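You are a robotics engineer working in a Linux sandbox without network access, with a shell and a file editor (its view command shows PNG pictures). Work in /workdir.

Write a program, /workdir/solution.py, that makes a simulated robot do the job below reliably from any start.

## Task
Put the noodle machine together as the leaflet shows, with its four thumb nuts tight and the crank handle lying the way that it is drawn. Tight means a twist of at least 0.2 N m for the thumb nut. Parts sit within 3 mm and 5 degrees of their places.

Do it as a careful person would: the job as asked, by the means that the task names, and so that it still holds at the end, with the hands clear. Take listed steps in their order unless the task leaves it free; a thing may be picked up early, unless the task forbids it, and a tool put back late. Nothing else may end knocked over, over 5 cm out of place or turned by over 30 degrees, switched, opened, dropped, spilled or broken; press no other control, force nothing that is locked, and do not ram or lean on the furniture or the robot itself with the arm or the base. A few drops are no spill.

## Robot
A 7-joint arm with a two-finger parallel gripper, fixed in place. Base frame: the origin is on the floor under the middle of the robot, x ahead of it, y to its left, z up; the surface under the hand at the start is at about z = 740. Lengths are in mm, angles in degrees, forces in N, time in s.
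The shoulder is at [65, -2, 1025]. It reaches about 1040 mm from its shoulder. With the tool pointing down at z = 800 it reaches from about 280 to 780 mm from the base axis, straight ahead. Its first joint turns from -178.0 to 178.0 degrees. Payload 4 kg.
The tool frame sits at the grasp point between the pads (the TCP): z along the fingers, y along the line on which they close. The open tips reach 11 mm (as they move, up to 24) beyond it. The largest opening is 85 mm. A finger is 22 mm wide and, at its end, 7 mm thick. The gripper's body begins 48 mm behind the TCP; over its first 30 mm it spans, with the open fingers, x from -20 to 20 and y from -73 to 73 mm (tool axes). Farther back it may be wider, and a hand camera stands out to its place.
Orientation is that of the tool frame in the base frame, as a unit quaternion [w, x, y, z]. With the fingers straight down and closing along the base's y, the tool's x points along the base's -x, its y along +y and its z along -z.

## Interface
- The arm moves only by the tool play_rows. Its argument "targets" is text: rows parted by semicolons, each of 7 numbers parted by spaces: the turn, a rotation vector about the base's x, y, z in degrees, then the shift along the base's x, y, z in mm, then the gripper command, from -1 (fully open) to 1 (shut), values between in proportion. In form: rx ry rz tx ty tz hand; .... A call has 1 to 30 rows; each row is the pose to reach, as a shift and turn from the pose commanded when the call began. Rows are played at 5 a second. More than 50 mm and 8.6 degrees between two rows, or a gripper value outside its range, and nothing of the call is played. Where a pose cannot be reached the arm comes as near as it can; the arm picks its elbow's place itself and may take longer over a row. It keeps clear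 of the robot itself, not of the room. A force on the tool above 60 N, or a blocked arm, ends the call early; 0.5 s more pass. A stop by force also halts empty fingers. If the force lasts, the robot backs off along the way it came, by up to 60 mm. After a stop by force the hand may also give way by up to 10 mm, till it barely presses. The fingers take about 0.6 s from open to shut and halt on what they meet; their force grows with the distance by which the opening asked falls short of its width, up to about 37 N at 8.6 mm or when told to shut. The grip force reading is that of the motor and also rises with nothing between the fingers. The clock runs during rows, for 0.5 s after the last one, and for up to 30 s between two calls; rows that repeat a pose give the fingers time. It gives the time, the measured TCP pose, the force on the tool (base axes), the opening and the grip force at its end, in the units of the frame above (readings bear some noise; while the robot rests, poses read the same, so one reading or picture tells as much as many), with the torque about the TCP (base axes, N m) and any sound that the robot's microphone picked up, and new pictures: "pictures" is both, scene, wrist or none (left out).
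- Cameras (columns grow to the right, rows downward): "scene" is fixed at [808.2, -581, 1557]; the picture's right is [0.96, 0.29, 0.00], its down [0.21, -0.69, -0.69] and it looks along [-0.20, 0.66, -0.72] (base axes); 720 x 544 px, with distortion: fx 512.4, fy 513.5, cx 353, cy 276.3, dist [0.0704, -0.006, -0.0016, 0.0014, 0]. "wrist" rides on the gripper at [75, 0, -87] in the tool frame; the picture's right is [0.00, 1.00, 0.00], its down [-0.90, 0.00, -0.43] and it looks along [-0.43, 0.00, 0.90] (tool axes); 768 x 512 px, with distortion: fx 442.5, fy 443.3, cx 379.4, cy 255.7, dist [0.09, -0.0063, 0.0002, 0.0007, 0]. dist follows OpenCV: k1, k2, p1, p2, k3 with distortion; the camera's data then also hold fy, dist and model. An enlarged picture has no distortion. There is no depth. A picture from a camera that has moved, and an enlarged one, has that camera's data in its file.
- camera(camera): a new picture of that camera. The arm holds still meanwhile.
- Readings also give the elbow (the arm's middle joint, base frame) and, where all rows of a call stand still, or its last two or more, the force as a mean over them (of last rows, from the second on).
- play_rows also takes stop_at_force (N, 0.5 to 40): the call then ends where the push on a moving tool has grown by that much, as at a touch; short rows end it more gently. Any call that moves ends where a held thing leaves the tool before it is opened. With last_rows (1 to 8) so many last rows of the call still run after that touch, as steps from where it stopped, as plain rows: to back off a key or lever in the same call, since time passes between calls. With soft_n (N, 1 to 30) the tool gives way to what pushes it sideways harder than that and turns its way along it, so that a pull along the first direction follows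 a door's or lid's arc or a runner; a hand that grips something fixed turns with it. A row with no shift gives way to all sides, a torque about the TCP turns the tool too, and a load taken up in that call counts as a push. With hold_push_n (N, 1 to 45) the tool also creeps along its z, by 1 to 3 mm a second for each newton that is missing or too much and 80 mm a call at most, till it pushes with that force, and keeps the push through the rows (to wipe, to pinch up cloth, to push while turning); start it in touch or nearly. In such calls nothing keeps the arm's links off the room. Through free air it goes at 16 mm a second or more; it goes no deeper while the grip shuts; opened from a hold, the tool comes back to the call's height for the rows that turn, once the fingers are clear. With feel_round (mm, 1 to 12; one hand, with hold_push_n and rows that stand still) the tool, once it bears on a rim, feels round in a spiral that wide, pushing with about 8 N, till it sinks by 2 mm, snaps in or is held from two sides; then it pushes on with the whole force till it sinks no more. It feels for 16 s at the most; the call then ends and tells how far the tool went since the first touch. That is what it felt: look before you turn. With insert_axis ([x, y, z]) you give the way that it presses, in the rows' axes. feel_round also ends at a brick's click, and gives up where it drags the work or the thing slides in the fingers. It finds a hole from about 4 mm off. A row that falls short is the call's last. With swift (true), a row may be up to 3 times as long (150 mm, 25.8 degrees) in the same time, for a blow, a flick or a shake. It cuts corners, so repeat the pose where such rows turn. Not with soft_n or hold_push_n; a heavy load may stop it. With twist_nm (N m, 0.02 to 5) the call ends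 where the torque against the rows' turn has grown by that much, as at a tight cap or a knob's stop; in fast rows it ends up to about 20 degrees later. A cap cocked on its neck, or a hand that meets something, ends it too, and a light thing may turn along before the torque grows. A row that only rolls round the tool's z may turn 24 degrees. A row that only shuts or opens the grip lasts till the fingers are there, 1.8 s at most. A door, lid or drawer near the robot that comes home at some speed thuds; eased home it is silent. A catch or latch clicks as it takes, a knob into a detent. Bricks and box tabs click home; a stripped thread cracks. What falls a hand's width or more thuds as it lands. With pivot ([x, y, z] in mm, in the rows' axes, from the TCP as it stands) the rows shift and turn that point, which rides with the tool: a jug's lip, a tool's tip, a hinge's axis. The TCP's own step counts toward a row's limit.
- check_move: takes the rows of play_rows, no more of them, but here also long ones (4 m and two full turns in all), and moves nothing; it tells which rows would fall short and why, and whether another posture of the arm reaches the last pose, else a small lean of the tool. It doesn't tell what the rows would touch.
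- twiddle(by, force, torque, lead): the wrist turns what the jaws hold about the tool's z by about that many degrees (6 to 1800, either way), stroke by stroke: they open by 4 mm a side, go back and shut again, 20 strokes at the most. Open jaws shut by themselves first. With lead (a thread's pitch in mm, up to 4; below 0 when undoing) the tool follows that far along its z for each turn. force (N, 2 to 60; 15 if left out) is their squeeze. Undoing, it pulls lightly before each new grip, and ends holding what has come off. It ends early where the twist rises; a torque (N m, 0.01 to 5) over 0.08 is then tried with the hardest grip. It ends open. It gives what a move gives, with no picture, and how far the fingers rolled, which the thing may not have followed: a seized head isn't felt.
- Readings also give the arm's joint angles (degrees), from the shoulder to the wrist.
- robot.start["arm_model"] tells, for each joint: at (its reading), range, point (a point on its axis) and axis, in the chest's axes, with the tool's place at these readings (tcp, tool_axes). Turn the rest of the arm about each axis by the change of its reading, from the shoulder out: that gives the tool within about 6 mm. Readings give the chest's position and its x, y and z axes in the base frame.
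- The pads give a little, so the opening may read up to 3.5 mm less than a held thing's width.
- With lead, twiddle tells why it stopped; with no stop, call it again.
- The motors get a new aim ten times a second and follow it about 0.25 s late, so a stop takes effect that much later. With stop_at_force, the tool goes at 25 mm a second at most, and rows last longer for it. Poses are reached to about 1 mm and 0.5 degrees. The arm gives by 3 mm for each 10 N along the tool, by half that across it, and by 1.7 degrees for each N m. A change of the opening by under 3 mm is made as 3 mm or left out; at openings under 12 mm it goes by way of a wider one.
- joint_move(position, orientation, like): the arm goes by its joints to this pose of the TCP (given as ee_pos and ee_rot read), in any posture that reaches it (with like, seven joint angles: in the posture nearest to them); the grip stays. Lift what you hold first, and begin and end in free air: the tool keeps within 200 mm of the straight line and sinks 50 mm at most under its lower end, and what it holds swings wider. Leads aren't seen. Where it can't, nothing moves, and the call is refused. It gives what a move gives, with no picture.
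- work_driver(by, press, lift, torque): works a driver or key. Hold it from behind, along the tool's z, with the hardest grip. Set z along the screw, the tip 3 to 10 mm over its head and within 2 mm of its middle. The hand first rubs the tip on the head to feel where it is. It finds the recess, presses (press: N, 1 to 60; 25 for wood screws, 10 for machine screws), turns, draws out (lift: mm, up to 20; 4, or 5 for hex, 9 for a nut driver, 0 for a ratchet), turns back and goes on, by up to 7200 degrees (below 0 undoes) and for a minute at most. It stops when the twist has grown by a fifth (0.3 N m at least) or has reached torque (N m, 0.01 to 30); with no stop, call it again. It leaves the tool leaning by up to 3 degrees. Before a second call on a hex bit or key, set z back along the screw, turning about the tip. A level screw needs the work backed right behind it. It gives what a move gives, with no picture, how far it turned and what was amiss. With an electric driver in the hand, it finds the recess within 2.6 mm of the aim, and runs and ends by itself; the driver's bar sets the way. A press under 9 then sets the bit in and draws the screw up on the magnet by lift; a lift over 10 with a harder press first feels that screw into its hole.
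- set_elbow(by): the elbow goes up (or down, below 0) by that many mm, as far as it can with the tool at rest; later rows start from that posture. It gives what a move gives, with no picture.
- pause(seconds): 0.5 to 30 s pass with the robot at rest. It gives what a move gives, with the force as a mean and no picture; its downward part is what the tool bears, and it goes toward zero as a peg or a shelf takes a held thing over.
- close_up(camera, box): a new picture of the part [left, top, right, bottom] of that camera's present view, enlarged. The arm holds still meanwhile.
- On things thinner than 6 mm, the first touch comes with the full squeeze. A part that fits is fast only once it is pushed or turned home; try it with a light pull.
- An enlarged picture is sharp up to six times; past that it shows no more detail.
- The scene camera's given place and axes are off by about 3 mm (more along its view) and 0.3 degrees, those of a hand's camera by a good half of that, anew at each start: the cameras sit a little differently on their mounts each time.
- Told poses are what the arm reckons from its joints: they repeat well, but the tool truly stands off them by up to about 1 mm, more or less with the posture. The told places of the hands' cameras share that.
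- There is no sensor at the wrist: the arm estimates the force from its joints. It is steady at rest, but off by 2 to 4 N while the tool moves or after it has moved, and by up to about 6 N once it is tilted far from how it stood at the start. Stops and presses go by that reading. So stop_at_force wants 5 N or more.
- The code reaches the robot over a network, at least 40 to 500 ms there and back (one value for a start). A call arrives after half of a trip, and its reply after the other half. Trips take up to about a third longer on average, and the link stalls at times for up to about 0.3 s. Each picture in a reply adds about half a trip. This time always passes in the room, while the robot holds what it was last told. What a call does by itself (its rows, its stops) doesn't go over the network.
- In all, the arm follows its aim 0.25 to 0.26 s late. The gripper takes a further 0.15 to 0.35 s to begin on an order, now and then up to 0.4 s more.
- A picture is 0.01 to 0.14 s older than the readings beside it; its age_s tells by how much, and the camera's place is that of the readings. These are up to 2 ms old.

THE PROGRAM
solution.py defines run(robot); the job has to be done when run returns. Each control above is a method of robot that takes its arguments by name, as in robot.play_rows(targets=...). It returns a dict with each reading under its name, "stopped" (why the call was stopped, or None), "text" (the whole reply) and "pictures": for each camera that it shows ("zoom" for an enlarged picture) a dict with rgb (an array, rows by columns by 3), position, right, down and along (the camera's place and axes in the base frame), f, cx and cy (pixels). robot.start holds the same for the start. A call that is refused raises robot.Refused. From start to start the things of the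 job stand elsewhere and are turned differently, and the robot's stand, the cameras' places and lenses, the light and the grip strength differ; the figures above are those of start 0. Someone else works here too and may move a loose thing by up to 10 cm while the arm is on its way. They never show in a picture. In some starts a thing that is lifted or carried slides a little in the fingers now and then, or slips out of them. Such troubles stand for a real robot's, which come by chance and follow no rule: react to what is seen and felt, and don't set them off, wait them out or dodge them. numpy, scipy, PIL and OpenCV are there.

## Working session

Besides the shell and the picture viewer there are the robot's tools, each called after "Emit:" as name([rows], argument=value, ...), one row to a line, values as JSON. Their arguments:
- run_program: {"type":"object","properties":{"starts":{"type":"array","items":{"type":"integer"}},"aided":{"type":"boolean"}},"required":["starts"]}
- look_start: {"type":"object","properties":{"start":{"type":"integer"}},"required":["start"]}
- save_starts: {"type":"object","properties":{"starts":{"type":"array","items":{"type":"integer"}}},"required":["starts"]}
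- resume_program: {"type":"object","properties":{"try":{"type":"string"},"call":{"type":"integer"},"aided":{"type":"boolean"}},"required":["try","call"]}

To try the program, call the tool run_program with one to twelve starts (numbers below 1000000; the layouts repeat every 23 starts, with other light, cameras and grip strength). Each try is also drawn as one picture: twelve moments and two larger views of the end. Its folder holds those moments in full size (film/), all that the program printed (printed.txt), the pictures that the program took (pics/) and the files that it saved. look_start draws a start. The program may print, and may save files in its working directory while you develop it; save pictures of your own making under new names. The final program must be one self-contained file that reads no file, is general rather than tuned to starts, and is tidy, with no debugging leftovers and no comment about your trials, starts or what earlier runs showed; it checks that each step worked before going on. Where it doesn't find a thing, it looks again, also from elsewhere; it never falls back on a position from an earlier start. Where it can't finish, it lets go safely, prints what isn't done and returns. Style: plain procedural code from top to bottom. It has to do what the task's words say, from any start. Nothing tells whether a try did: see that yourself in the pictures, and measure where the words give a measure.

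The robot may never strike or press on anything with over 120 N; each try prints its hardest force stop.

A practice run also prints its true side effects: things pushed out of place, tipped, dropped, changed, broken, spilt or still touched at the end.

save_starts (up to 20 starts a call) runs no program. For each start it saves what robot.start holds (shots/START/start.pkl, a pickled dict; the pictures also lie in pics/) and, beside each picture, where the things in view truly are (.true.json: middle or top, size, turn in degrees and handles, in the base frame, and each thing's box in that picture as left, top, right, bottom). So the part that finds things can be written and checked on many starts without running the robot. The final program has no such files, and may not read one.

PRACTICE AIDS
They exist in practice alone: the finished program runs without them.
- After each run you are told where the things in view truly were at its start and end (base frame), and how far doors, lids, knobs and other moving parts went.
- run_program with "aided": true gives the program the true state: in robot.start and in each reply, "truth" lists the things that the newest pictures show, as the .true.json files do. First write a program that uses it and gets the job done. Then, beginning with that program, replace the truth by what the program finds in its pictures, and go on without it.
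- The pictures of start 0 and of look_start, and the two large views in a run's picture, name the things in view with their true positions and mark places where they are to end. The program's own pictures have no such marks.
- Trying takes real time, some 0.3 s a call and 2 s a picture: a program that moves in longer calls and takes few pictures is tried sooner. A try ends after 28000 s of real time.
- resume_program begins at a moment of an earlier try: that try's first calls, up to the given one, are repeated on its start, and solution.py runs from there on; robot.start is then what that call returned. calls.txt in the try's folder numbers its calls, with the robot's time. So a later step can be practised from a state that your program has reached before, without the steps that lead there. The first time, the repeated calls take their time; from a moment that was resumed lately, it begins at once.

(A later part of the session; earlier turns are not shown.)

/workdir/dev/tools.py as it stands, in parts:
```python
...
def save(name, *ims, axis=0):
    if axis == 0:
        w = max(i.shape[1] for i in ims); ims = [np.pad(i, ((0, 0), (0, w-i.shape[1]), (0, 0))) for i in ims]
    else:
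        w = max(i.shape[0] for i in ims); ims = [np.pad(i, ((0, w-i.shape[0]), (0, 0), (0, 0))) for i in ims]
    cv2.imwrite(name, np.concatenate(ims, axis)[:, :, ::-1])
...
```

```bash
cd /workdir && python3 -c "
from PIL import Image
a=[Image.open('runs/030_start124/film/'+n) for n in ['05_506s.png','06_790s.png','07_1147s.png','08_1516s.png']]
w,h=a[0].size
o=Image.new('RGB',(2*w,2*h))
for i,x in enumerate(a): o.paste(x,((i%2)*w,(i//2)*h))
o.save('/tmp/f124.png'); print(o.size)
"; ls runs/030_start124/pics | head -20; ls runs/030_start124/pics | grep png | wc -l; ls runs/030_start124/pics | grep png | tr '\n' ' ' | head -c 3500; cat runs/030_start124/pics/$(ls runs/030_start124/pics | grep json | head -1)
```

```text
(1280, 800)
000_scene.json
000_scene.png
000_wrist.json
000_wrist.png
002_wrist.json
002_wrist.png
005_wrist.json
005_wrist.png
007_wrist.json
007_wrist.png
009_wrist.json
009_wrist.png
012_wrist.json
012_wrist.png
014_wrist.json
014_wrist.png
017_wrist.json
017_wrist.png
019_wrist.json
019_wrist.png
361
000_scene.png 000_wrist.png 002_wrist.png 005_wrist.png 007_wrist.png 009_wrist.png 012_wrist.png 014_wrist.png 017_wrist.png 019_wrist.png 022_wrist.png 025_wrist.png 026_zoom.png 028_wrist.png 029_zoom.png 032_wrist.png 033_zoom.png 035_wrist.png 036_zoom.png 039_wrist.png 040_zoom.png 042_wrist.png 043_zoom.png 046_wrist.png 047_zoom.png 049_wrist.png 050_zoom.png 053_wrist.png 062_wrist.png 067_wrist.png 073_wrist.png 078_wrist.png 081_wrist.png 091_wrist.png 095_wrist.png 1001_wrist.png 1005_wrist.png 1007_wrist.png 100_wrist.png 1010_wrist.png 1012_wrist.png 1014_wrist.png 1016_wrist.png 1018_wrist.png 1020_wrist.png 1022_wrist.png 1024_wrist.png 1026_wrist.png 1028_wrist.png 1030_wrist.png 1032_wrist.png 1034_wrist.png 1036_wrist.png 1048_wrist.png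 1050_wrist.png 1053_wrist.png 1055_wrist.png 1057_wrist.png 1059_wrist.png 1061_wrist.png 1063_wrist.png 1065_wrist.png 1067_wrist.png 1069_wrist.png 1071_wrist.png 1073_wrist.png 1075_wrist.png 1077_wrist.png 1080_wrist.png 108_wrist.png 112_wrist.png 121_wrist.png 123_wrist.png 129_wrist.png 136_wrist.png 139_wrist.png 147_wrist.png 151_wrist.png 156_wrist.png 162_wrist.png 165_wrist.png 173_wrist.png 176_wrist.png 181_wrist.png 188_wrist.png 191_wrist.png 199_wrist.png 202_wrist.png 208_wrist.png 215_wrist.png 217_wrist.png 226_wrist.png 229_wrist.png 234_wrist.png 242_wrist.png 244_wrist.png 252_wrist.png 255_wrist.png 260_wrist.png 267_wrist.png 269_wrist.png 278_wrist.png 280_wrist.png 285_wrist.png 292_wrist.png 295_wrist.png 303_wrist.png 307_wrist.png 313_wrist.png 320_wrist.png 322_wrist.png 330_wrist.png 333_wrist.png 338_wrist.png 345_wrist.png 347_wrist.png 355_wrist.png 358_wrist.png 363_wrist.png 392_wrist.png 394_wrist.png 402_wrist.png 404_wrist.png 409_wrist.png 438_wrist.png 440_wrist.png 448_wrist.png 452_wrist.png 454_wrist.png 457_wrist.png 459_wrist.png 461_wrist.png 463_wrist.png 465_wrist.png 467_wrist.png 470_wrist.png 472_wrist.png 473_zoom.png 475_wrist.png 476_zoom.png 478_wrist.png 480_wrist.png 482_wrist.png 484_wrist.png 486_wrist.png 488_wrist.png 490_wrist.png 492_wrist.png 494_wrist.png 496_wrist.png 498_wrist.png 500_wrist.png 503_wrist.png 504_zoom.png 506_wrist.png 507_zoom.png 509_wrist.png 510_zoom.png 512_wrist.png 513_zoom.png 515_wrist.png 517_wrist.png 519_wrist.png 521_wrist.png 523_wrist.png 525_wrist.png 527_wrist.png 535_wrist.png 538_wrist.png 544_wrist.png 571_wrist.png 574_wrist.png 577_wrist.png 580_wrist.png 582_wrist.png 584_wrist.png 586_wrist.png 588_wrist.png 590_wrist.png 592_wrist.png 594_wrist.png 596_wrist.png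 598_wrist.png 600_wrist.png 602_wrist.png 604_wrist.png 606_wrist.png 608_wrist.png 610_wrist.png 615_wrist.png 617_wrist.png 620_wrist.png 622_wrist.png 624_wrist.png 626_wrist.png 628_wrist.png 630_wrist.png 632_wrist.png 634_wrist.png 636_wrist.png 638_wrist.png 640_wrist.png 643_wrist.png 645_wrist.png 647_wrist.png 648_zoom.png 650_wrist.png 651_zoom.png 655_wrist.png 658_wrist.png 660_wrist.png 663_wrist.png 665_wrist.png 667_wrist.png 669_wrist.png 671_wrist.png 673_wrist.png 675_wrist.png 677_wrist.png 678_zoom.png 680_wrist.png 681_zoom.png 684_wrist.png 686_wrist.png 688_wrist.png 690_wrist.png 692_wrist.png 695_wrist.png 697_wrist.png 700_wrist.png 702_wrist.png 705_wrist.png 707_wrist.png 709_wrist.png 711_wrist.png 713_wrist.png 715_wrist.png 717_wrist.png 719_wrist.png 721_wrist.png 723_wrist.png 725_wrist.png 727_wrist.png 729_wrist.png 733_wrist.png 735_wrist.png 738_wrist.png 740_wrist.png 742_wrist.png{"position": [842.1, -482.7, 1656.9], "right": [0.9136, 0.4066, 0.0], "down": [0.3081, -0.6923, -0.6525], "along": [-0.2653, 0.5961, -0.7578], "f": 517.2, "cx": 353.0, "cy": 276.3, "fy": 518.3, "dist": [0.0704, -0.006, -0.0016, 0.0014, 0], "model": "radial", "age_s": 0.068}
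```

View /tmp/f124.png

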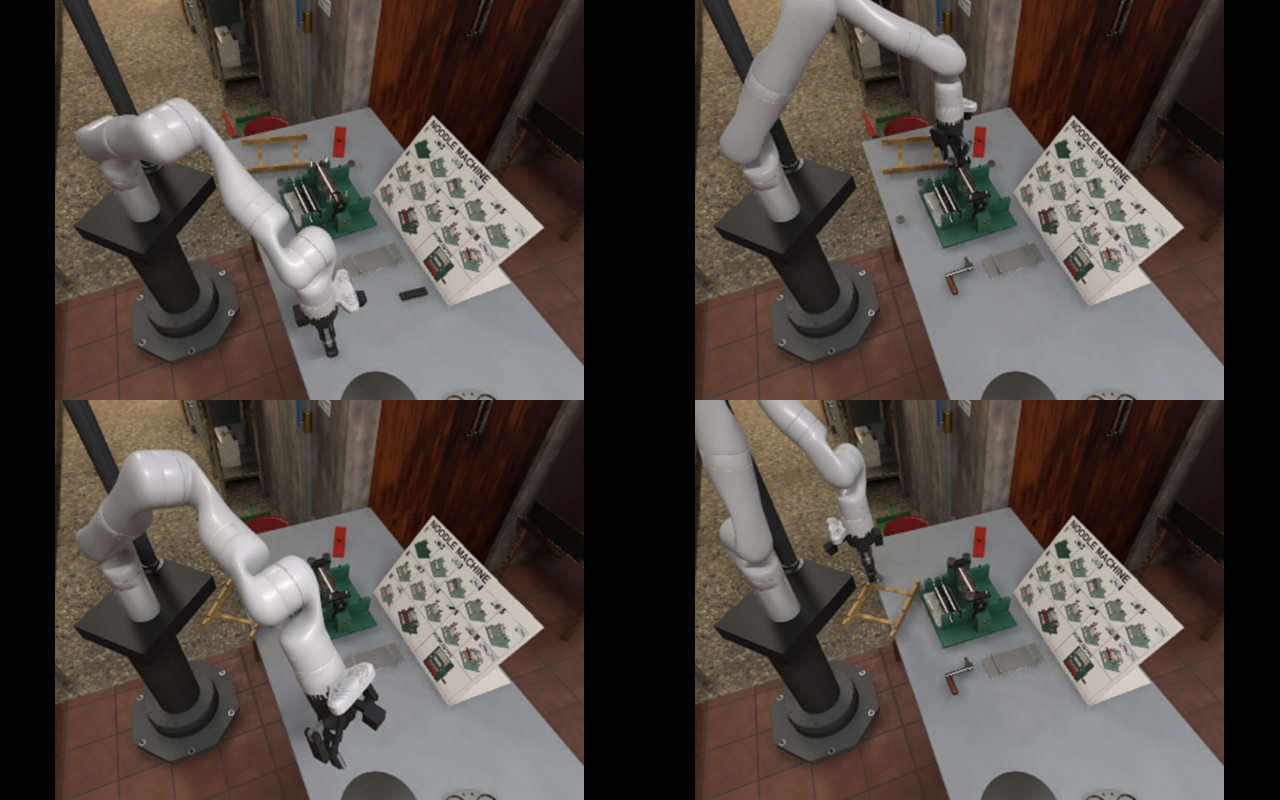

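```bash
cd /workdir && cat > /tmp/sheet.py <<'E'
import sys, glob, json, re, os
from PIL import Image, ImageDraw
run, t0, t1, out = sys.argv[1], float(sys.argv[2]), float(sys.argv[3]), sys.argv[4]
cols = int(sys.argv[5]) if len(sys.argv) > 5 else 4
calls = [l.split() for l in open(run + '/calls.txt')]
shots = [(int(c[0]), float(c[1]), c[3]) for c in calls if c[3] in ('camera', 'close_up')]
pics = sorted((p for p in glob.glob(run + '/pics/*.png') if not os.path.basename(p).startswith('000')), key=lambda p: int(os.path.basename(p).split('_')[0]))
print(len(shots), len(pics))
sel = [(s, p) for s, p in zip(shots, pics) if t0 <= s[1] <= t1]
w = 1536 // cols; h = w * 2 // 3
o = Image.new('RGB', (w * cols, h * ((len(sel) + cols - 1) // cols)))
for i, (s, p) in enumerate(sel):
    im = Image.open(p).resize((w, h)); j = json.load(open(p[:-4] + '.json'))
    ImageDraw.Draw(im).text((3, 3), '%d t=%.0f %s %s' % (s[0], s[1], os.path.basename(p), [round(v) for v in j['position']]), fill=(255, 0, 255))
    o.paste(im, (i % cols * w, i // cols * h))
    print(s, os.path.basename(p), j['position'], j['along'])
o.save(out)
E
python3 /tmp/sheet.py runs/030_start124 800 1076 /tmp/s.png 4
```

```text
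359 359
(354, 806.1, 'camera') 392_wrist.png [521.4, 359.9, 1036.7] [-0.1508, -0.3978, -0.905]
(356, 808.8, 'camera') 394_wrist.png [390.2, 351.2, 924.3] [0.0071, -0.431, -0.9023]
(364, 818.9, 'camera') 402_wrist.png [389.8, 349.6, 855.6] [0.003, -0.4286, -0.9034]
(366, 824.5, 'camera') 404_wrist.png [580.7, 378.7, 1008.7] [-0.2994, -0.3026, -0.9049]
(371, 829.1, 'camera') 409_wrist.png [582.1, 380.4, 992.8] [-0.3036, -0.3068, -0.9021]
(396, 1031.5, 'camera') 438_wrist.png [554.5, 396.0, 1038.4] [-0.1401, -0.3913, -0.9096]
(398, 1034.3, 'camera') 440_wrist.png [575.3, 529.7, 924.8] [-0.0166, -0.4287, -0.9033]
(406, 1043.8, 'camera') 448_wrist.png [575.9, 529.5, 855.7] [-0.0183, -0.4259, -0.9046]
(410, 1054.8, 'camera') 452_wrist.png [482.8, 281.0, 1122.5] [-0.3635, -0.2344, -0.9017]
(412, 1058.1, 'camera') 454_wrist.png [329.1, 325.3, 1123.1] [0.1799, -0.3871, -0.9043]
(415, 1064.0, 'camera') 457_wrist.png [464.7, 125.1, 1122.8] [-0.2972, 0.3173, -0.9006]
(417, 1069.5, 'camera') 459_wrist.png [312.9, 423.9, 1174.6] [-0.0826, -0.1415, -0.9865]
(419, 1072.2, 'camera') 461_wrist.png [527.6, 199.8, 1173.7] [-0.1542, -0.0639, -0.986]
(421, 1074.7, 'camera') 463_wrist.png [593.0, -101.3, 1176.4] [-0.1062, 0.0184, -0.9941]
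```

View /tmp/s.png

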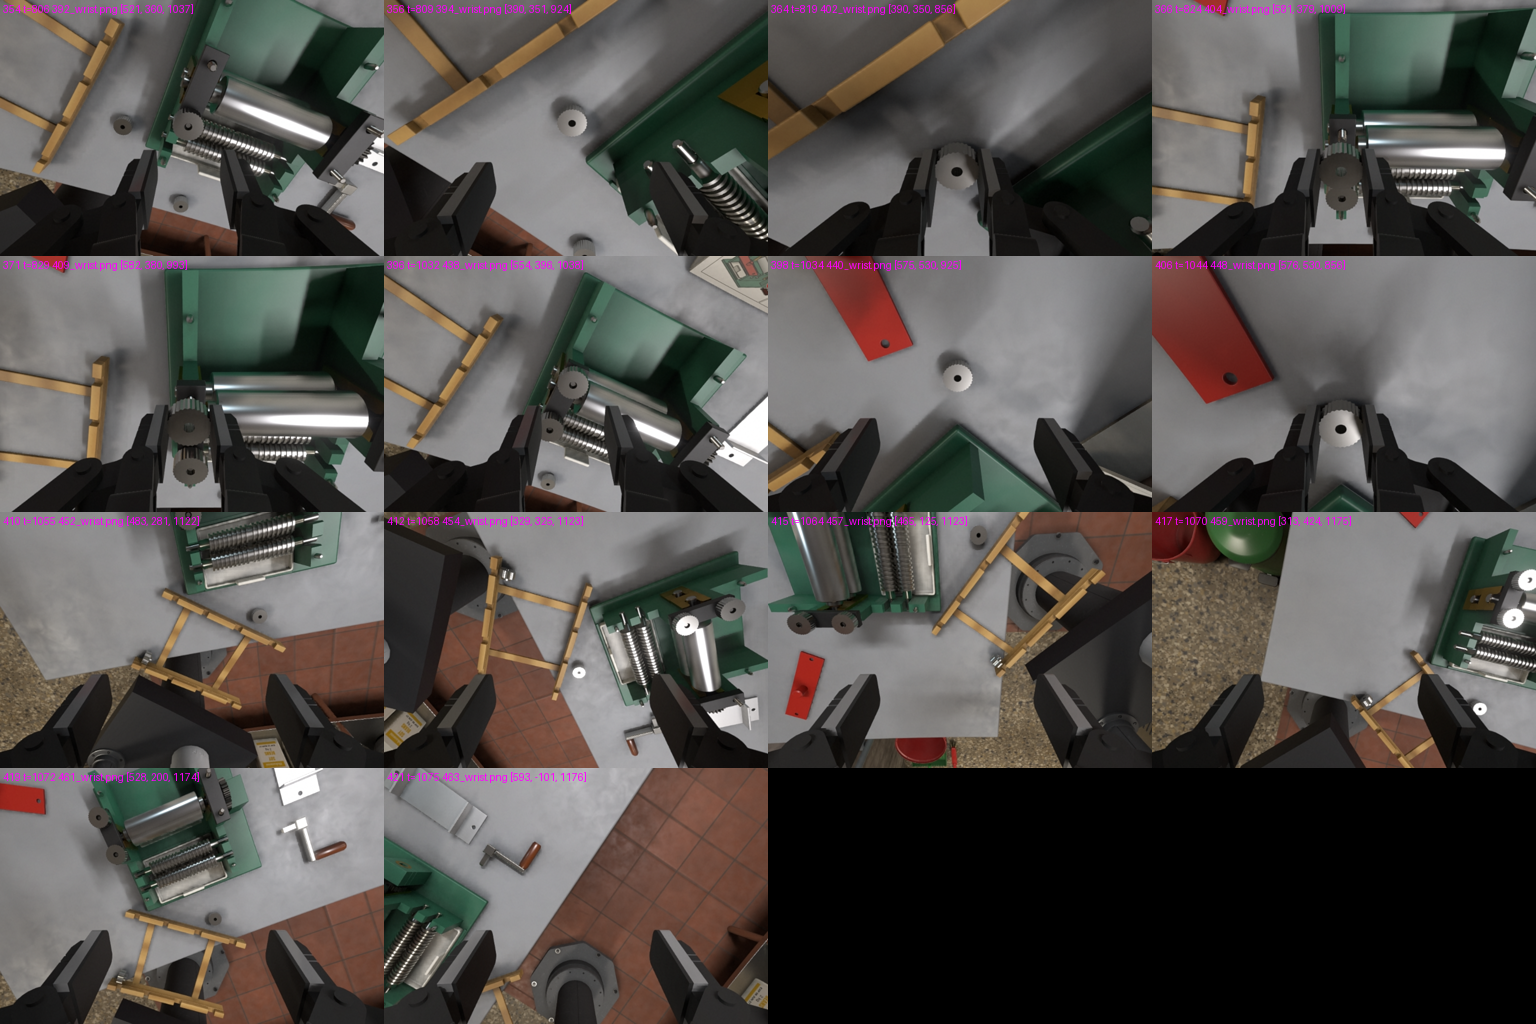

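```bash
cd /workdir && cat src/d_arm.py && cat dev/env.py && cat dev/mock.py
```

```text
# ---------------------------------------------------------------- the arm

STATE = {}
UPPER_ARM, FOREARM, WRIST_TO_TCP = 420.8, 314.4, 309.5
FULL_STRETCH = 723.0
WRIST_BEND = 110.0
DOWN = pose(roll=180)


class Trouble(Exception):
    """A step did not work."""


def take_reading(reply):
    w, x, y, z = reply['ee_rot']
    tool = np.eye(4)
    tool[:3, :3] = Rotation.from_quat([x, y, z, w]).as_matrix()
    tool[:3, 3] = reply['ee_pos']
    STATE.update(reply=reply, tool=tool, width=reply['grip_width'])
    return reply


def wrist_from_shoulder(T):
    return T[:3, 3] - WRIST_TO_TCP * T[:3, 2] - STATE['shoulder']


def joints_for(T):
    """Joint angles for a tool pose with the elbow straight up; None where the arm is too short or too long."""
    wrist = wrist_from_shoulder(T)
    span = np.linalg.norm(wrist)
    if not 260 < span <= FULL_STRETCH + 0.5 or np.hypot(*wrist[:2]) < 170:
        return None
    azimuth = np.degrees(np.arctan2(wrist[1], wrist[0]))
    elbow = 180 - np.degrees(np.arccos((UPPER_ARM ** 2 + FOREARM ** 2 - span ** 2) / (2 * UPPER_ARM * FOREARM)))
    raised = np.arccos((UPPER_ARM ** 2 + span ** 2 - FOREARM ** 2) / (2 * UPPER_ARM * span))
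    shoulder = np.degrees(np.arccos(wrist[2] / span) - raised)
    M = (pose(yaw=azimuth, pitch=shoulder + elbow).T @ T @ pose(yaw=180))[:3, :3]
    side = 1 if M[0, 2] >= 0 else -1
    bend = side * np.degrees(np.arccos(np.clip(M[2, 2], -1, 1)))
    roll = -np.degrees(np.arctan2(side * M[1, 2], side * M[0, 2]))
    twist = -np.degrees(np.arctan2(side * M[2, 1], -side * M[2, 0]))
    return np.array([azimuth, shoulder, 0, elbow, roll, bend, twist])


def strain(T):
    """How awkward a pose is for the arm."""
    q = joints_for(T)
    if q is None or abs(q[5]) > WRIST_BEND or abs(q[6]) > 166:
        return np.inf
    return (max(0, abs(q[6]) - 110) / 40) ** 2 + (max(0, 25 - q[5]) / 10) ** 2 + (max(0, 42 - q[3]) / 14) ** 2


def to_polar(T, twist_near):
    """A tool pose as azimuth, radius, height, lean (two numbers) and twist, seen from the arm's first axis."""
    offset = T[:3, 3] - STATE['shoulder']
    azimuth = np.degrees(np.arctan2(offset[1], offset[0]))
    R = turn([0, 0, -azimuth]) @ T[:3, :3]
    axis = np.cross([0, 0, -1], R[:, 2])
    lean = axis * np.degrees(np.arctan2(np.linalg.norm(axis), -R[2, 2])) / max(np.linalg.norm(axis), 1e-9)
    twist = twist_near + wrap(heading(turn(-lean) @ R) - twist_near)
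    return np.array([azimuth, np.hypot(*offset[:2]), T[2, 3], lean[0], lean[1], twist])


def from_polar(polar):
    azimuth, radius, height, lean_x, lean_y, twist = polar
    base = pose(*STATE['shoulder'][:2], 0, azimuth) @ pose(radius, 0, height)
    return base @ nudge([0, 0, 0, lean_x, lean_y, 0]) @ pose(yaw=twist) @ DOWN


def within_reach(T):
    """The pose, drawn in as far as the arm's length asks, and leaning outward as far as the wrist asks."""
    for lean in range(0, 40, 2):
        U = from_polar(to_polar(T, 0) - [0, 0, 0, 0, lean, 0])
        wrist = wrist_from_shoulder(U)
        radius = np.hypot(*wrist[:2])
        excess = radius - np.sqrt(max(FULL_STRETCH ** 2 - wrist[2] ** 2, 1.0))
        U = shifted(U, [*(-max(excess, 0) * wrist[:2] / radius), 0])
        q = joints_for(U)
        if q is None or q[5] < WRIST_BEND + 2:
            break
    return U


def grip_command(width):
    return float(np.clip(1 - 2 * width / 85.0, -1, 1))


def between(A, B, share):
    T = shifted(A, share * (B[:3, 3] - A[:3, 3]))
    T[:3, :3] = turn(share * turn_of(B[:3, :3] @ A[:3, :3].T)) @ A[:3, :3]
    return T


def play(rows, **options):
    """Play tool poses as rows, in calls of up to thirty rows and under half a turn, until a call is stopped."""
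    base, lines = STATE['tool'], []
    for number, T in enumerate(rows, 1):
        turned = turn_of(T[:3, :3] @ base[:3, :3].T)
        lines.append(' '.join('%.3f' % value for value in (*turned, *(T[:3, 3] - base[:3, 3]), STATE['grip'])))
        if number == len(rows) or len(lines) == 30 or np.linalg.norm(turned) > 140:
            if take_reading(STATE['robot'].play_rows(targets='; '.join(lines), **options))['stopped']:
                break
            base, lines = T, []
    return STATE['reply']


def follow(path, pace=44.0, **options):
    """Go through the poses at up to pace mm a row, gently at both ends."""
    path = [STATE['tool']] + list(path)
    legs = [max(np.linalg.norm(B[:3, 3] - A[:3, 3]) / pace, np.linalg.norm(turn_of(B @ inverse(A))) / 8.0, 1e-6)
            for A, B in zip(path, path[1:])]
    marks = np.r_[0, np.cumsum(legs)]
    steps = np.ones(int(np.ceil(marks[-1])) + (2 if marks[-1] > 1 else 0))
    if len(steps) > 2:
        steps[[0, -1]] = 0.4
    places = np.interp(np.cumsum(steps) / steps.sum() * marks[-1], marks, np.arange(len(path)))
    starts = np.minimum(places.astype(int), len(legs) - 1)
    return play([between(path[k], path[k + 1], place - k) for k, place in zip(starts, places)], **options)


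def pose_error(T):
    return np.linalg.norm(T[:3, 3] - STATE['tool'][:3, 3]), np.linalg.norm(turn_of(T @ inverse(STATE['tool'])))


def settle(T, distance=0.25, angle=0.15):
    """Trim the tool onto a pose that it nearly has."""
    for _ in range(3):
        off, turned = pose_error(T)
        if off < distance and turned < angle:
            return
        follow([T])


def set_opening(width):
    STATE['grip'] = grip_command(width)
    return play([STATE['tool']] * 2)


def polar_ends(goal):
    """The tool's pose and the goal, each with the twist that the last joint has there."""
    q = joints_for(within_reach(goal))
    return to_polar(STATE['tool'], STATE['reply']['joint angles'][6]), to_polar(goal, 0 if q is None else q[6])


def route(goal, height, inward):
    """Poses that go up to the height, round the robot, and down to the goal."""
    a, b = polar_ends(goal)
    top_a, top_b = a.copy(), b.copy()
    top_a[2], top_b[2] = max(a[2], height), max(b[2], height)
    path = []
    for p, r, bulge in ((a, top_a, 0), (top_a, top_b, inward), (top_b, b, 0)):
        count = int(np.max(abs(r - p) / [2.0, 20, 20, 5, 5, 8]) + bulge / 10) + 1
        for share in np.arange(1, count + 1) / count:
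            path.append(within_reach(from_polar(p + share * (r - p) - [0, bulge * np.sin(np.pi * share), 0, 0, 0, 0])))
    return path[:-1] + [goal]
import glob, time, sys
exec(open('/workdir/dev/tools.py').read())
for f in sorted(glob.glob('/workdir/src/*.py')): exec(compile(open(f).read(), f, 'exec'))
def getview(path, width=85):
    v = make_view(loadpic(path)); v['name'] = path
    if 'scene' not in path and 'zoom' not in path: v['hand'] = [(hand_shape(width), v['T'] @ inverse(WRIST_CAMERA))]
    return v
def truth(s):
    return json.load(open(glob.glob(f'/workdir/shots/{s%23}/pics/*scene*.true.json')[0]))['things']
def draw(view, items, sc=1, gain=1.4, crop=None):
    im = np.clip(255*(view['rgb']/255)**(1/gain),0,255).astype(np.uint8)
    im = cv2.resize(im,None,fx=sc,fy=sc,interpolation=cv2.INTER_CUBIC); allp=[]
    for shape,T in items:
        idx = visible_edges(shape,T,view,[it for it in items if it[1] is not T])
        if not len(idx): continue
        pr = edge_profiles(shape,T,view,idx,3); off,m = nearest_edges(pr,1.0); allp.append(pr['pixels'])
        for p,mm in zip(pr['pixels'],m):
            q=((p+0.5)*sc-0.5)*16
            cv2.circle(im,(int(q[0]),int(q[1])),12,(0,255,255) if mm>0.25 else (255,0,0),-1,cv2.LINE_AA,4)
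    if crop and allp:
        a=np.vstack(allp); lo=np.maximum(0,(a.min(0)-crop)*sc).astype(int); hi=((a.max(0)+crop)*sc).astype(int)
        im=im[lo[1]:hi[1],lo[0]:hi[0]]
    return im
def looks(run):
    """look number -> (picture path, record) for a run folder"""
    import json
    paths = sorted(glob.glob(f'/workdir/runs/{run}/pics/*_wrist.png'), key=lambda p: int(p.split('/')[-1].split('_')[0]))[1:]
    recs = {}
    try:
        for l in open(f'/workdir/runs/{run}/truth.jsonl'):
            d = json.loads(l); recs[d['look']] = d
    except OSError: pass
    return {i + 1: (p, recs.get(i + 1)) for i, p in enumerate(paths)}
def runview(run, n, err=None):
    p, d = looks(run)[n]
    v = getview(p, d['width'] if d else 85)
    import pickle
    st = sorted(glob.glob(f'/workdir/runs/{run}/state*.pkl'))
    if st: v['T'] = v['told'] @ pickle.load(open(st[0], 'rb'))[1]['camera error']
    return v, d
def load_state(path):
    things, st, t = pickle.load(open(path, 'rb')); STATE.update(st, held=None); THINGS.clear()
    for d in things: THINGS.append(dict({'fallen': False, 'askew': []}, **dict(d, shape=SHAPES[d['name']])))
    for d in THINGS: d['on'] = d['on'] and named(d['on'])[0]
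# crude offline stand-in for the robot: only to exercise the program's branches
# usage: python3 dev/mock.py LAYOUT [first_step] [event ...]   events: move:N:dx:dy:dyaw (at Nth approach), drop:N:rest, slide:N:dz:pitch, frame:N:dx:dy
import sys, os, pickle, runpy, time, glob, numpy as np, cv2
exec(open('/workdir/dev/tools.py').read())
layout, first, events = int(sys.argv[1]), int(sys.argv[2]), [e.split(':') for e in sys.argv[3:]]
os.makedirs('/tmp/mock%d' % layout, exist_ok=True); os.chdir('/tmp/mock%d' % layout); open('log.txt', 'w')
P = {}; exec(compile(open('/workdir/solution.py').read(), 'solution.py', 'exec'), P)
globals().update({k: P[k] for k in 'pose inverse apply nudge shifted SHAPES hand_shape clearance skin_of WRIST_CAMERA joints_for ConvexHull Rotation turn heading tip_length step_of STEPS box'.split()})
rng = np.random.default_rng(layout)
W = [{'name': n, 'T': T.copy()} for n, T in pickle.load(open('/workdir/dev/worlds.pkl', 'rb'))[layout]]
F = [t for t in W if t['name'] == 'frame'][0]
while sum(t['name'] == 'thumb nut' for t in W) < 4:
    T = pose(*F['T'][:3, 3], -45) @ pose(rng.uniform(-300, 420), rng.uniform(-260, 0))
    if clearance(apply(T, skin_of(SHAPES['thumb nut'])), [(SHAPES[t['name']], t['T']) for t in W], 40) >= 25 and 340 < np.hypot(T[0, 3] - 60, T[1, 3]) < 760: W.append({'name': 'thumb nut', 'T': T})
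FACES = {}
def faces(key, shape):
    if key not in FACES:
        FACES[key] = []
        for s in shape['solids']:
            h = ConvexHull(s); FACES[key].append((s[h.simplices], h.equations[:, :3]))
    return FACES[key]
COL = {'frame': (40, 110, 80), 'bearing block': (170, 130, 40), 'finger guard': (190, 50, 40), 'catcher': (235, 235, 230), 'clamp bar': (50, 50, 55), 'cradle': (190, 150, 90), 'leaflet': (230, 225, 210), 'hand': (30, 30, 30)}
class Refused(Exception): pass
class Robot:
    Refused = Refused
    def __init__(s):
        s.tool, s.width, s.held, s.t, s.picks, s.turns, s.near = pose(248, 387, 1051, 180) @ pose(roll=180), 85.0, None, 0.0, 0, 0, 0
        s.start = s.reply(); s.start['pictures'] = {'scene': loadpic(glob.glob('/workdir/shots/%d/pics/*scene.png' % layout)[0])}
    def reply(s, stopped=None, **more):
        x, y, z, w = Rotation.from_matrix(s.tool[:3, :3]).as_quat(); q = joints_for(s.tool) if 'shoulder' in P['STATE'] else None
        s.t += 1
        return dict({'time': s.t, 'ee_pos': list(s.tool[:3, 3]), 'ee_rot': [w, x, y, z], 'grip_width': s.width, 'gripper_force': 0, 'force': [0, 0, 0], 'wrist_torque': [0, 0, 0], 'stopped': stopped, 'text': '',
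                     'joint angles': list(q) if q is not None else [0] * 7, 'elbow': [0, 0, 1500], 'chest position': [0, 0, 1025.0]}, **more)
    def others(s): return [(SHAPES[t['name']], t['T']) for t in W if t is not s.held]
    def release(s, rest=None):
        t, s.held = s.held, None; sh = SHAPES[t['name']]
        for n, p in STEPS:
            d = (inverse(F['T'] @ pose(*p)) @ t['T'])[:3, 3]
            if n == t['name'] and np.hypot(*d[:2]) < 3 and -3 < d[2] < 17 and rest is None:
                t['T'][:3, 3] = (F['T'] @ pose(*p))[:3, 3]; t['in'] = True; return
        if rest is not None: t['T'] = pose(*t['T'][:2, 3] + rng.uniform(-20, 20, 2), 800, heading(t['T']) + 20, *rest)
        t['T'][2, 3] -= apply(t['T'], np.vstack(sh['solids']))[:, 2].min() - 740
    def play_rows(s, targets, stop_at_force=None, **o):
        rows = np.array([r.split() for r in targets.split(';')], float); base = s.tool.copy(); assert len(rows) <= 30
        d = np.diff(np.vstack([np.zeros(7), rows]), axis=0)
        if np.linalg.norm(d[:, 3:6], axis=1).max() > 50.01 or np.linalg.norm(d[:, :3], axis=1).max() > 12: raise Refused('row too long')
        for r in rows:
            T = shifted(base, r[3:6]); T[:3, :3] = turn(r[:3]) @ base[:3, :3]
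            moving = np.linalg.norm(T[:3, 3] - s.tool[:3, 3]) > 0.5
            if moving and T[2, 3] < 1000:
                pts = apply(T, hand_shape(s.width)['skin'])
                if s.held and not s.held['name'] in ('thumb nut', 'clamp bar', 'finger guard', 'feed chute', 'crank handle'): pts = np.vstack([pts, apply(T @ s.inhand, skin_of(SHAPES[s.held['name']]))])
                hit = [t['name'] for t in W if t is not s.held and clearance(pts, [(SHAPES[t['name']], t['T'])], 1) < -2.6]
                if hit or pts[:, 2].min() < 737:
                    print('   mock: contact', hit, 'guarded' if stop_at_force else 'UNGUARDED', np.round(T[:3, 3])); return s.reply('force')
            s.tool = T
            if s.held:
                s.held['T'] = T @ s.inhand
                for e in events:
                    if e[0] in ('drop', 'slide', 'frame') and int(e[1]) == s.picks and T[2, 3] > s.z0 + 9 and np.linalg.norm(T[:2, 3] - s.xy0) > (0 if e[0] == "slide" else 25):
                        print('   mock:', e); e[1] = -1
                        if e[0] == 'drop': s.release([float(v) for v in e[2:4]]); s.width = 0.0; return s.reply('the held thing left the tool')
                        if e[0] == 'slide': s.inhand = pose(0, 0, float(e[2]), pitch=float(e[3])) @ s.inhand
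                        if e[0] == 'frame':
                            for t in W:
                                if t is F or t.get('in'): t['T'] = shifted(t['T'], [float(e[2]), float(e[3]), 0])
            want = (1 - r[6]) * 42.5
            if want > s.width + 1:
                s.width = want
                if s.held: s.release()
            elif want < s.width - 1 and not s.held:
                while s.width > want and not s.held:
                    s.width = max(want, s.width - 0.5); z = tip_length(s.width)
                    pads = [apply(T, [(x, k * s.width / 2, z - h) for x in np.arange(-11, 12, 2.) for h in np.arange(0, 36, 2.)]) for k in (-1, 1)]
                    for t in W:
                        if np.linalg.norm(t['T'][:3, 3] - T[:3, 3]) < 200 and all(clearance(p, [(SHAPES[t['name']], t['T'])], 2) < 0.3 for p in pads) or \
                           np.linalg.norm(t['T'][:3, 3] - T[:3, 3]) < 200 and sum(clearance(p, [(SHAPES[t['name']], t['T'])], 4) for p in pads) < 0.2:
                            s.held, s.inhand, s.z0, s.xy0 = t, inverse(T) @ t["T"], T[2, 3], T[:2, 3]; s.picks += 1; t['in'] = False
        return s.reply()
    def twiddle(s, **o):
        s.turns += 1
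        if s.held: s.release()
        s.width = 38.0
        return s.reply('the twist at the wrist rose to the torque asked for' if s.turns % 4 in (3, 0) else None, **{'fingers rolled': 750.0})
    def set_elbow(s, **o): return s.reply()
    def pause(s, **o): return s.reply()
    def close_up(s, camera, box):
        p = s.camera(camera)['pictures']['wrist']; l, t, r, b = box; k = 768 / (r - l)
        p.update(rgb=cv2.resize(p['rgb'][t:b, l:r], None, fx=k, fy=k, interpolation=cv2.INTER_CUBIC), f=p['f'] * k, cx=(p['cx'] - l + .5) * k - .5, cy=(p['cy'] - t + .5) * k - .5)
        return s.reply(pictures={'zoom': p})
    def camera(s, camera):
        if camera == 'scene': return s.reply(pictures=s.start['pictures'])
        if not s.held and s.tool[2, 3] < 880 and s.width > 80:
            s.near += 1
            for e in events:
                if e[0] == 'move' and int(e[1]) == s.near:
                    t = min((t for t in W if not t.get('in') and t is not F), key=lambda t: np.linalg.norm(apply(t['T'], SHAPES[t['name']]['middle']) - (s.tool @ pose(z=85))[:3, 3]))
                    group = [u for u in W if u['name'] == 'cradle' or 'roller' in u['name'] and not u.get('in')] if t['name'] == 'cradle' or 'roller' in t['name'] else [t]
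                    M = pose(*t['T'][:3, 3] + [float(e[2]), float(e[3]), 0], float(e[4])) @ pose(*-t['T'][:3, 3])
                    for u in group: u['T'] = M @ u['T']
                    print('   mock: moved', t['name'])
        C = s.tool @ WRIST_CAMERA; k = 2; im = np.full((512 * k, 768 * k, 3), (150, 152, 160), np.uint8); polys = []
        for key, shape, T in [(t['name'], SHAPES[t['name']], t['T']) for t in W] + [(('hand', round(s.width)), hand_shape(s.width), s.tool)]:
            M = inverse(C) @ T
            for tri, n in faces(key, shape):
                p = tri @ M[:3, :3].T + M[:3, 3]; shade = 0.7 + 0.3 * (n @ T[:3, :3].T) @ [0.5, 0.3, 0.8]
                ok = (((n @ M[:3, :3].T) * p[:, 0]).sum(1) < 0) & (p[..., 2].min(1) > 5)
                order = apply(T, tri.reshape(-1, 3))[:, 2].min() * 1000 + apply(T, tri.reshape(-1, 3))[:, 2].max() * 300 - np.linalg.norm(p.mean((0, 1))) * 30
                polys += [(order, ((q[:, :2] / q[:, 2:] * 442.5 + [379.4, 255.7] + 0.5) * k - 0.5) * 16, np.array(COL.get(key if isinstance(key, str) else 'hand', (105, 100, 100))) * g) for q, g in zip(p[ok], shade[ok])]
        for _, q, c in sorted(polys, key=lambda p: p[0]):
            if abs(q).max() < 1e6: cv2.fillConvexPoly(im, q.astype(np.int32), c.tolist(), cv2.LINE_8, 4)
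        im = np.clip(cv2.resize(im, (768, 512), interpolation=cv2.INTER_AREA) + rng.normal(0, 1.5, (512, 768, 3)), 0, 255).astype(np.uint8)
        cv2.imwrite('%03d.png' % s.t, im[..., ::-1])
        return s.reply(pictures={'wrist': {'rgb': im, 'position': C[:3, 3], 'right': C[:3, 0], 'down': C[:3, 1], 'along': C[:3, 2], 'f': 442.5, 'cx': 379.4, 'cy': 255.7}})
if first: P['STEPS'][:] = P['STEPS'][:first] + P['STEPS'][-1:] if first > 0 else P['STEPS'][first:]
t0 = time.time(); P['run'](Robot())
print('mock', layout, 'placed', sum(bool(t.get('in')) for t in W), 'of', len(STEPS), '%.0fs' % (time.time() - t0))
```

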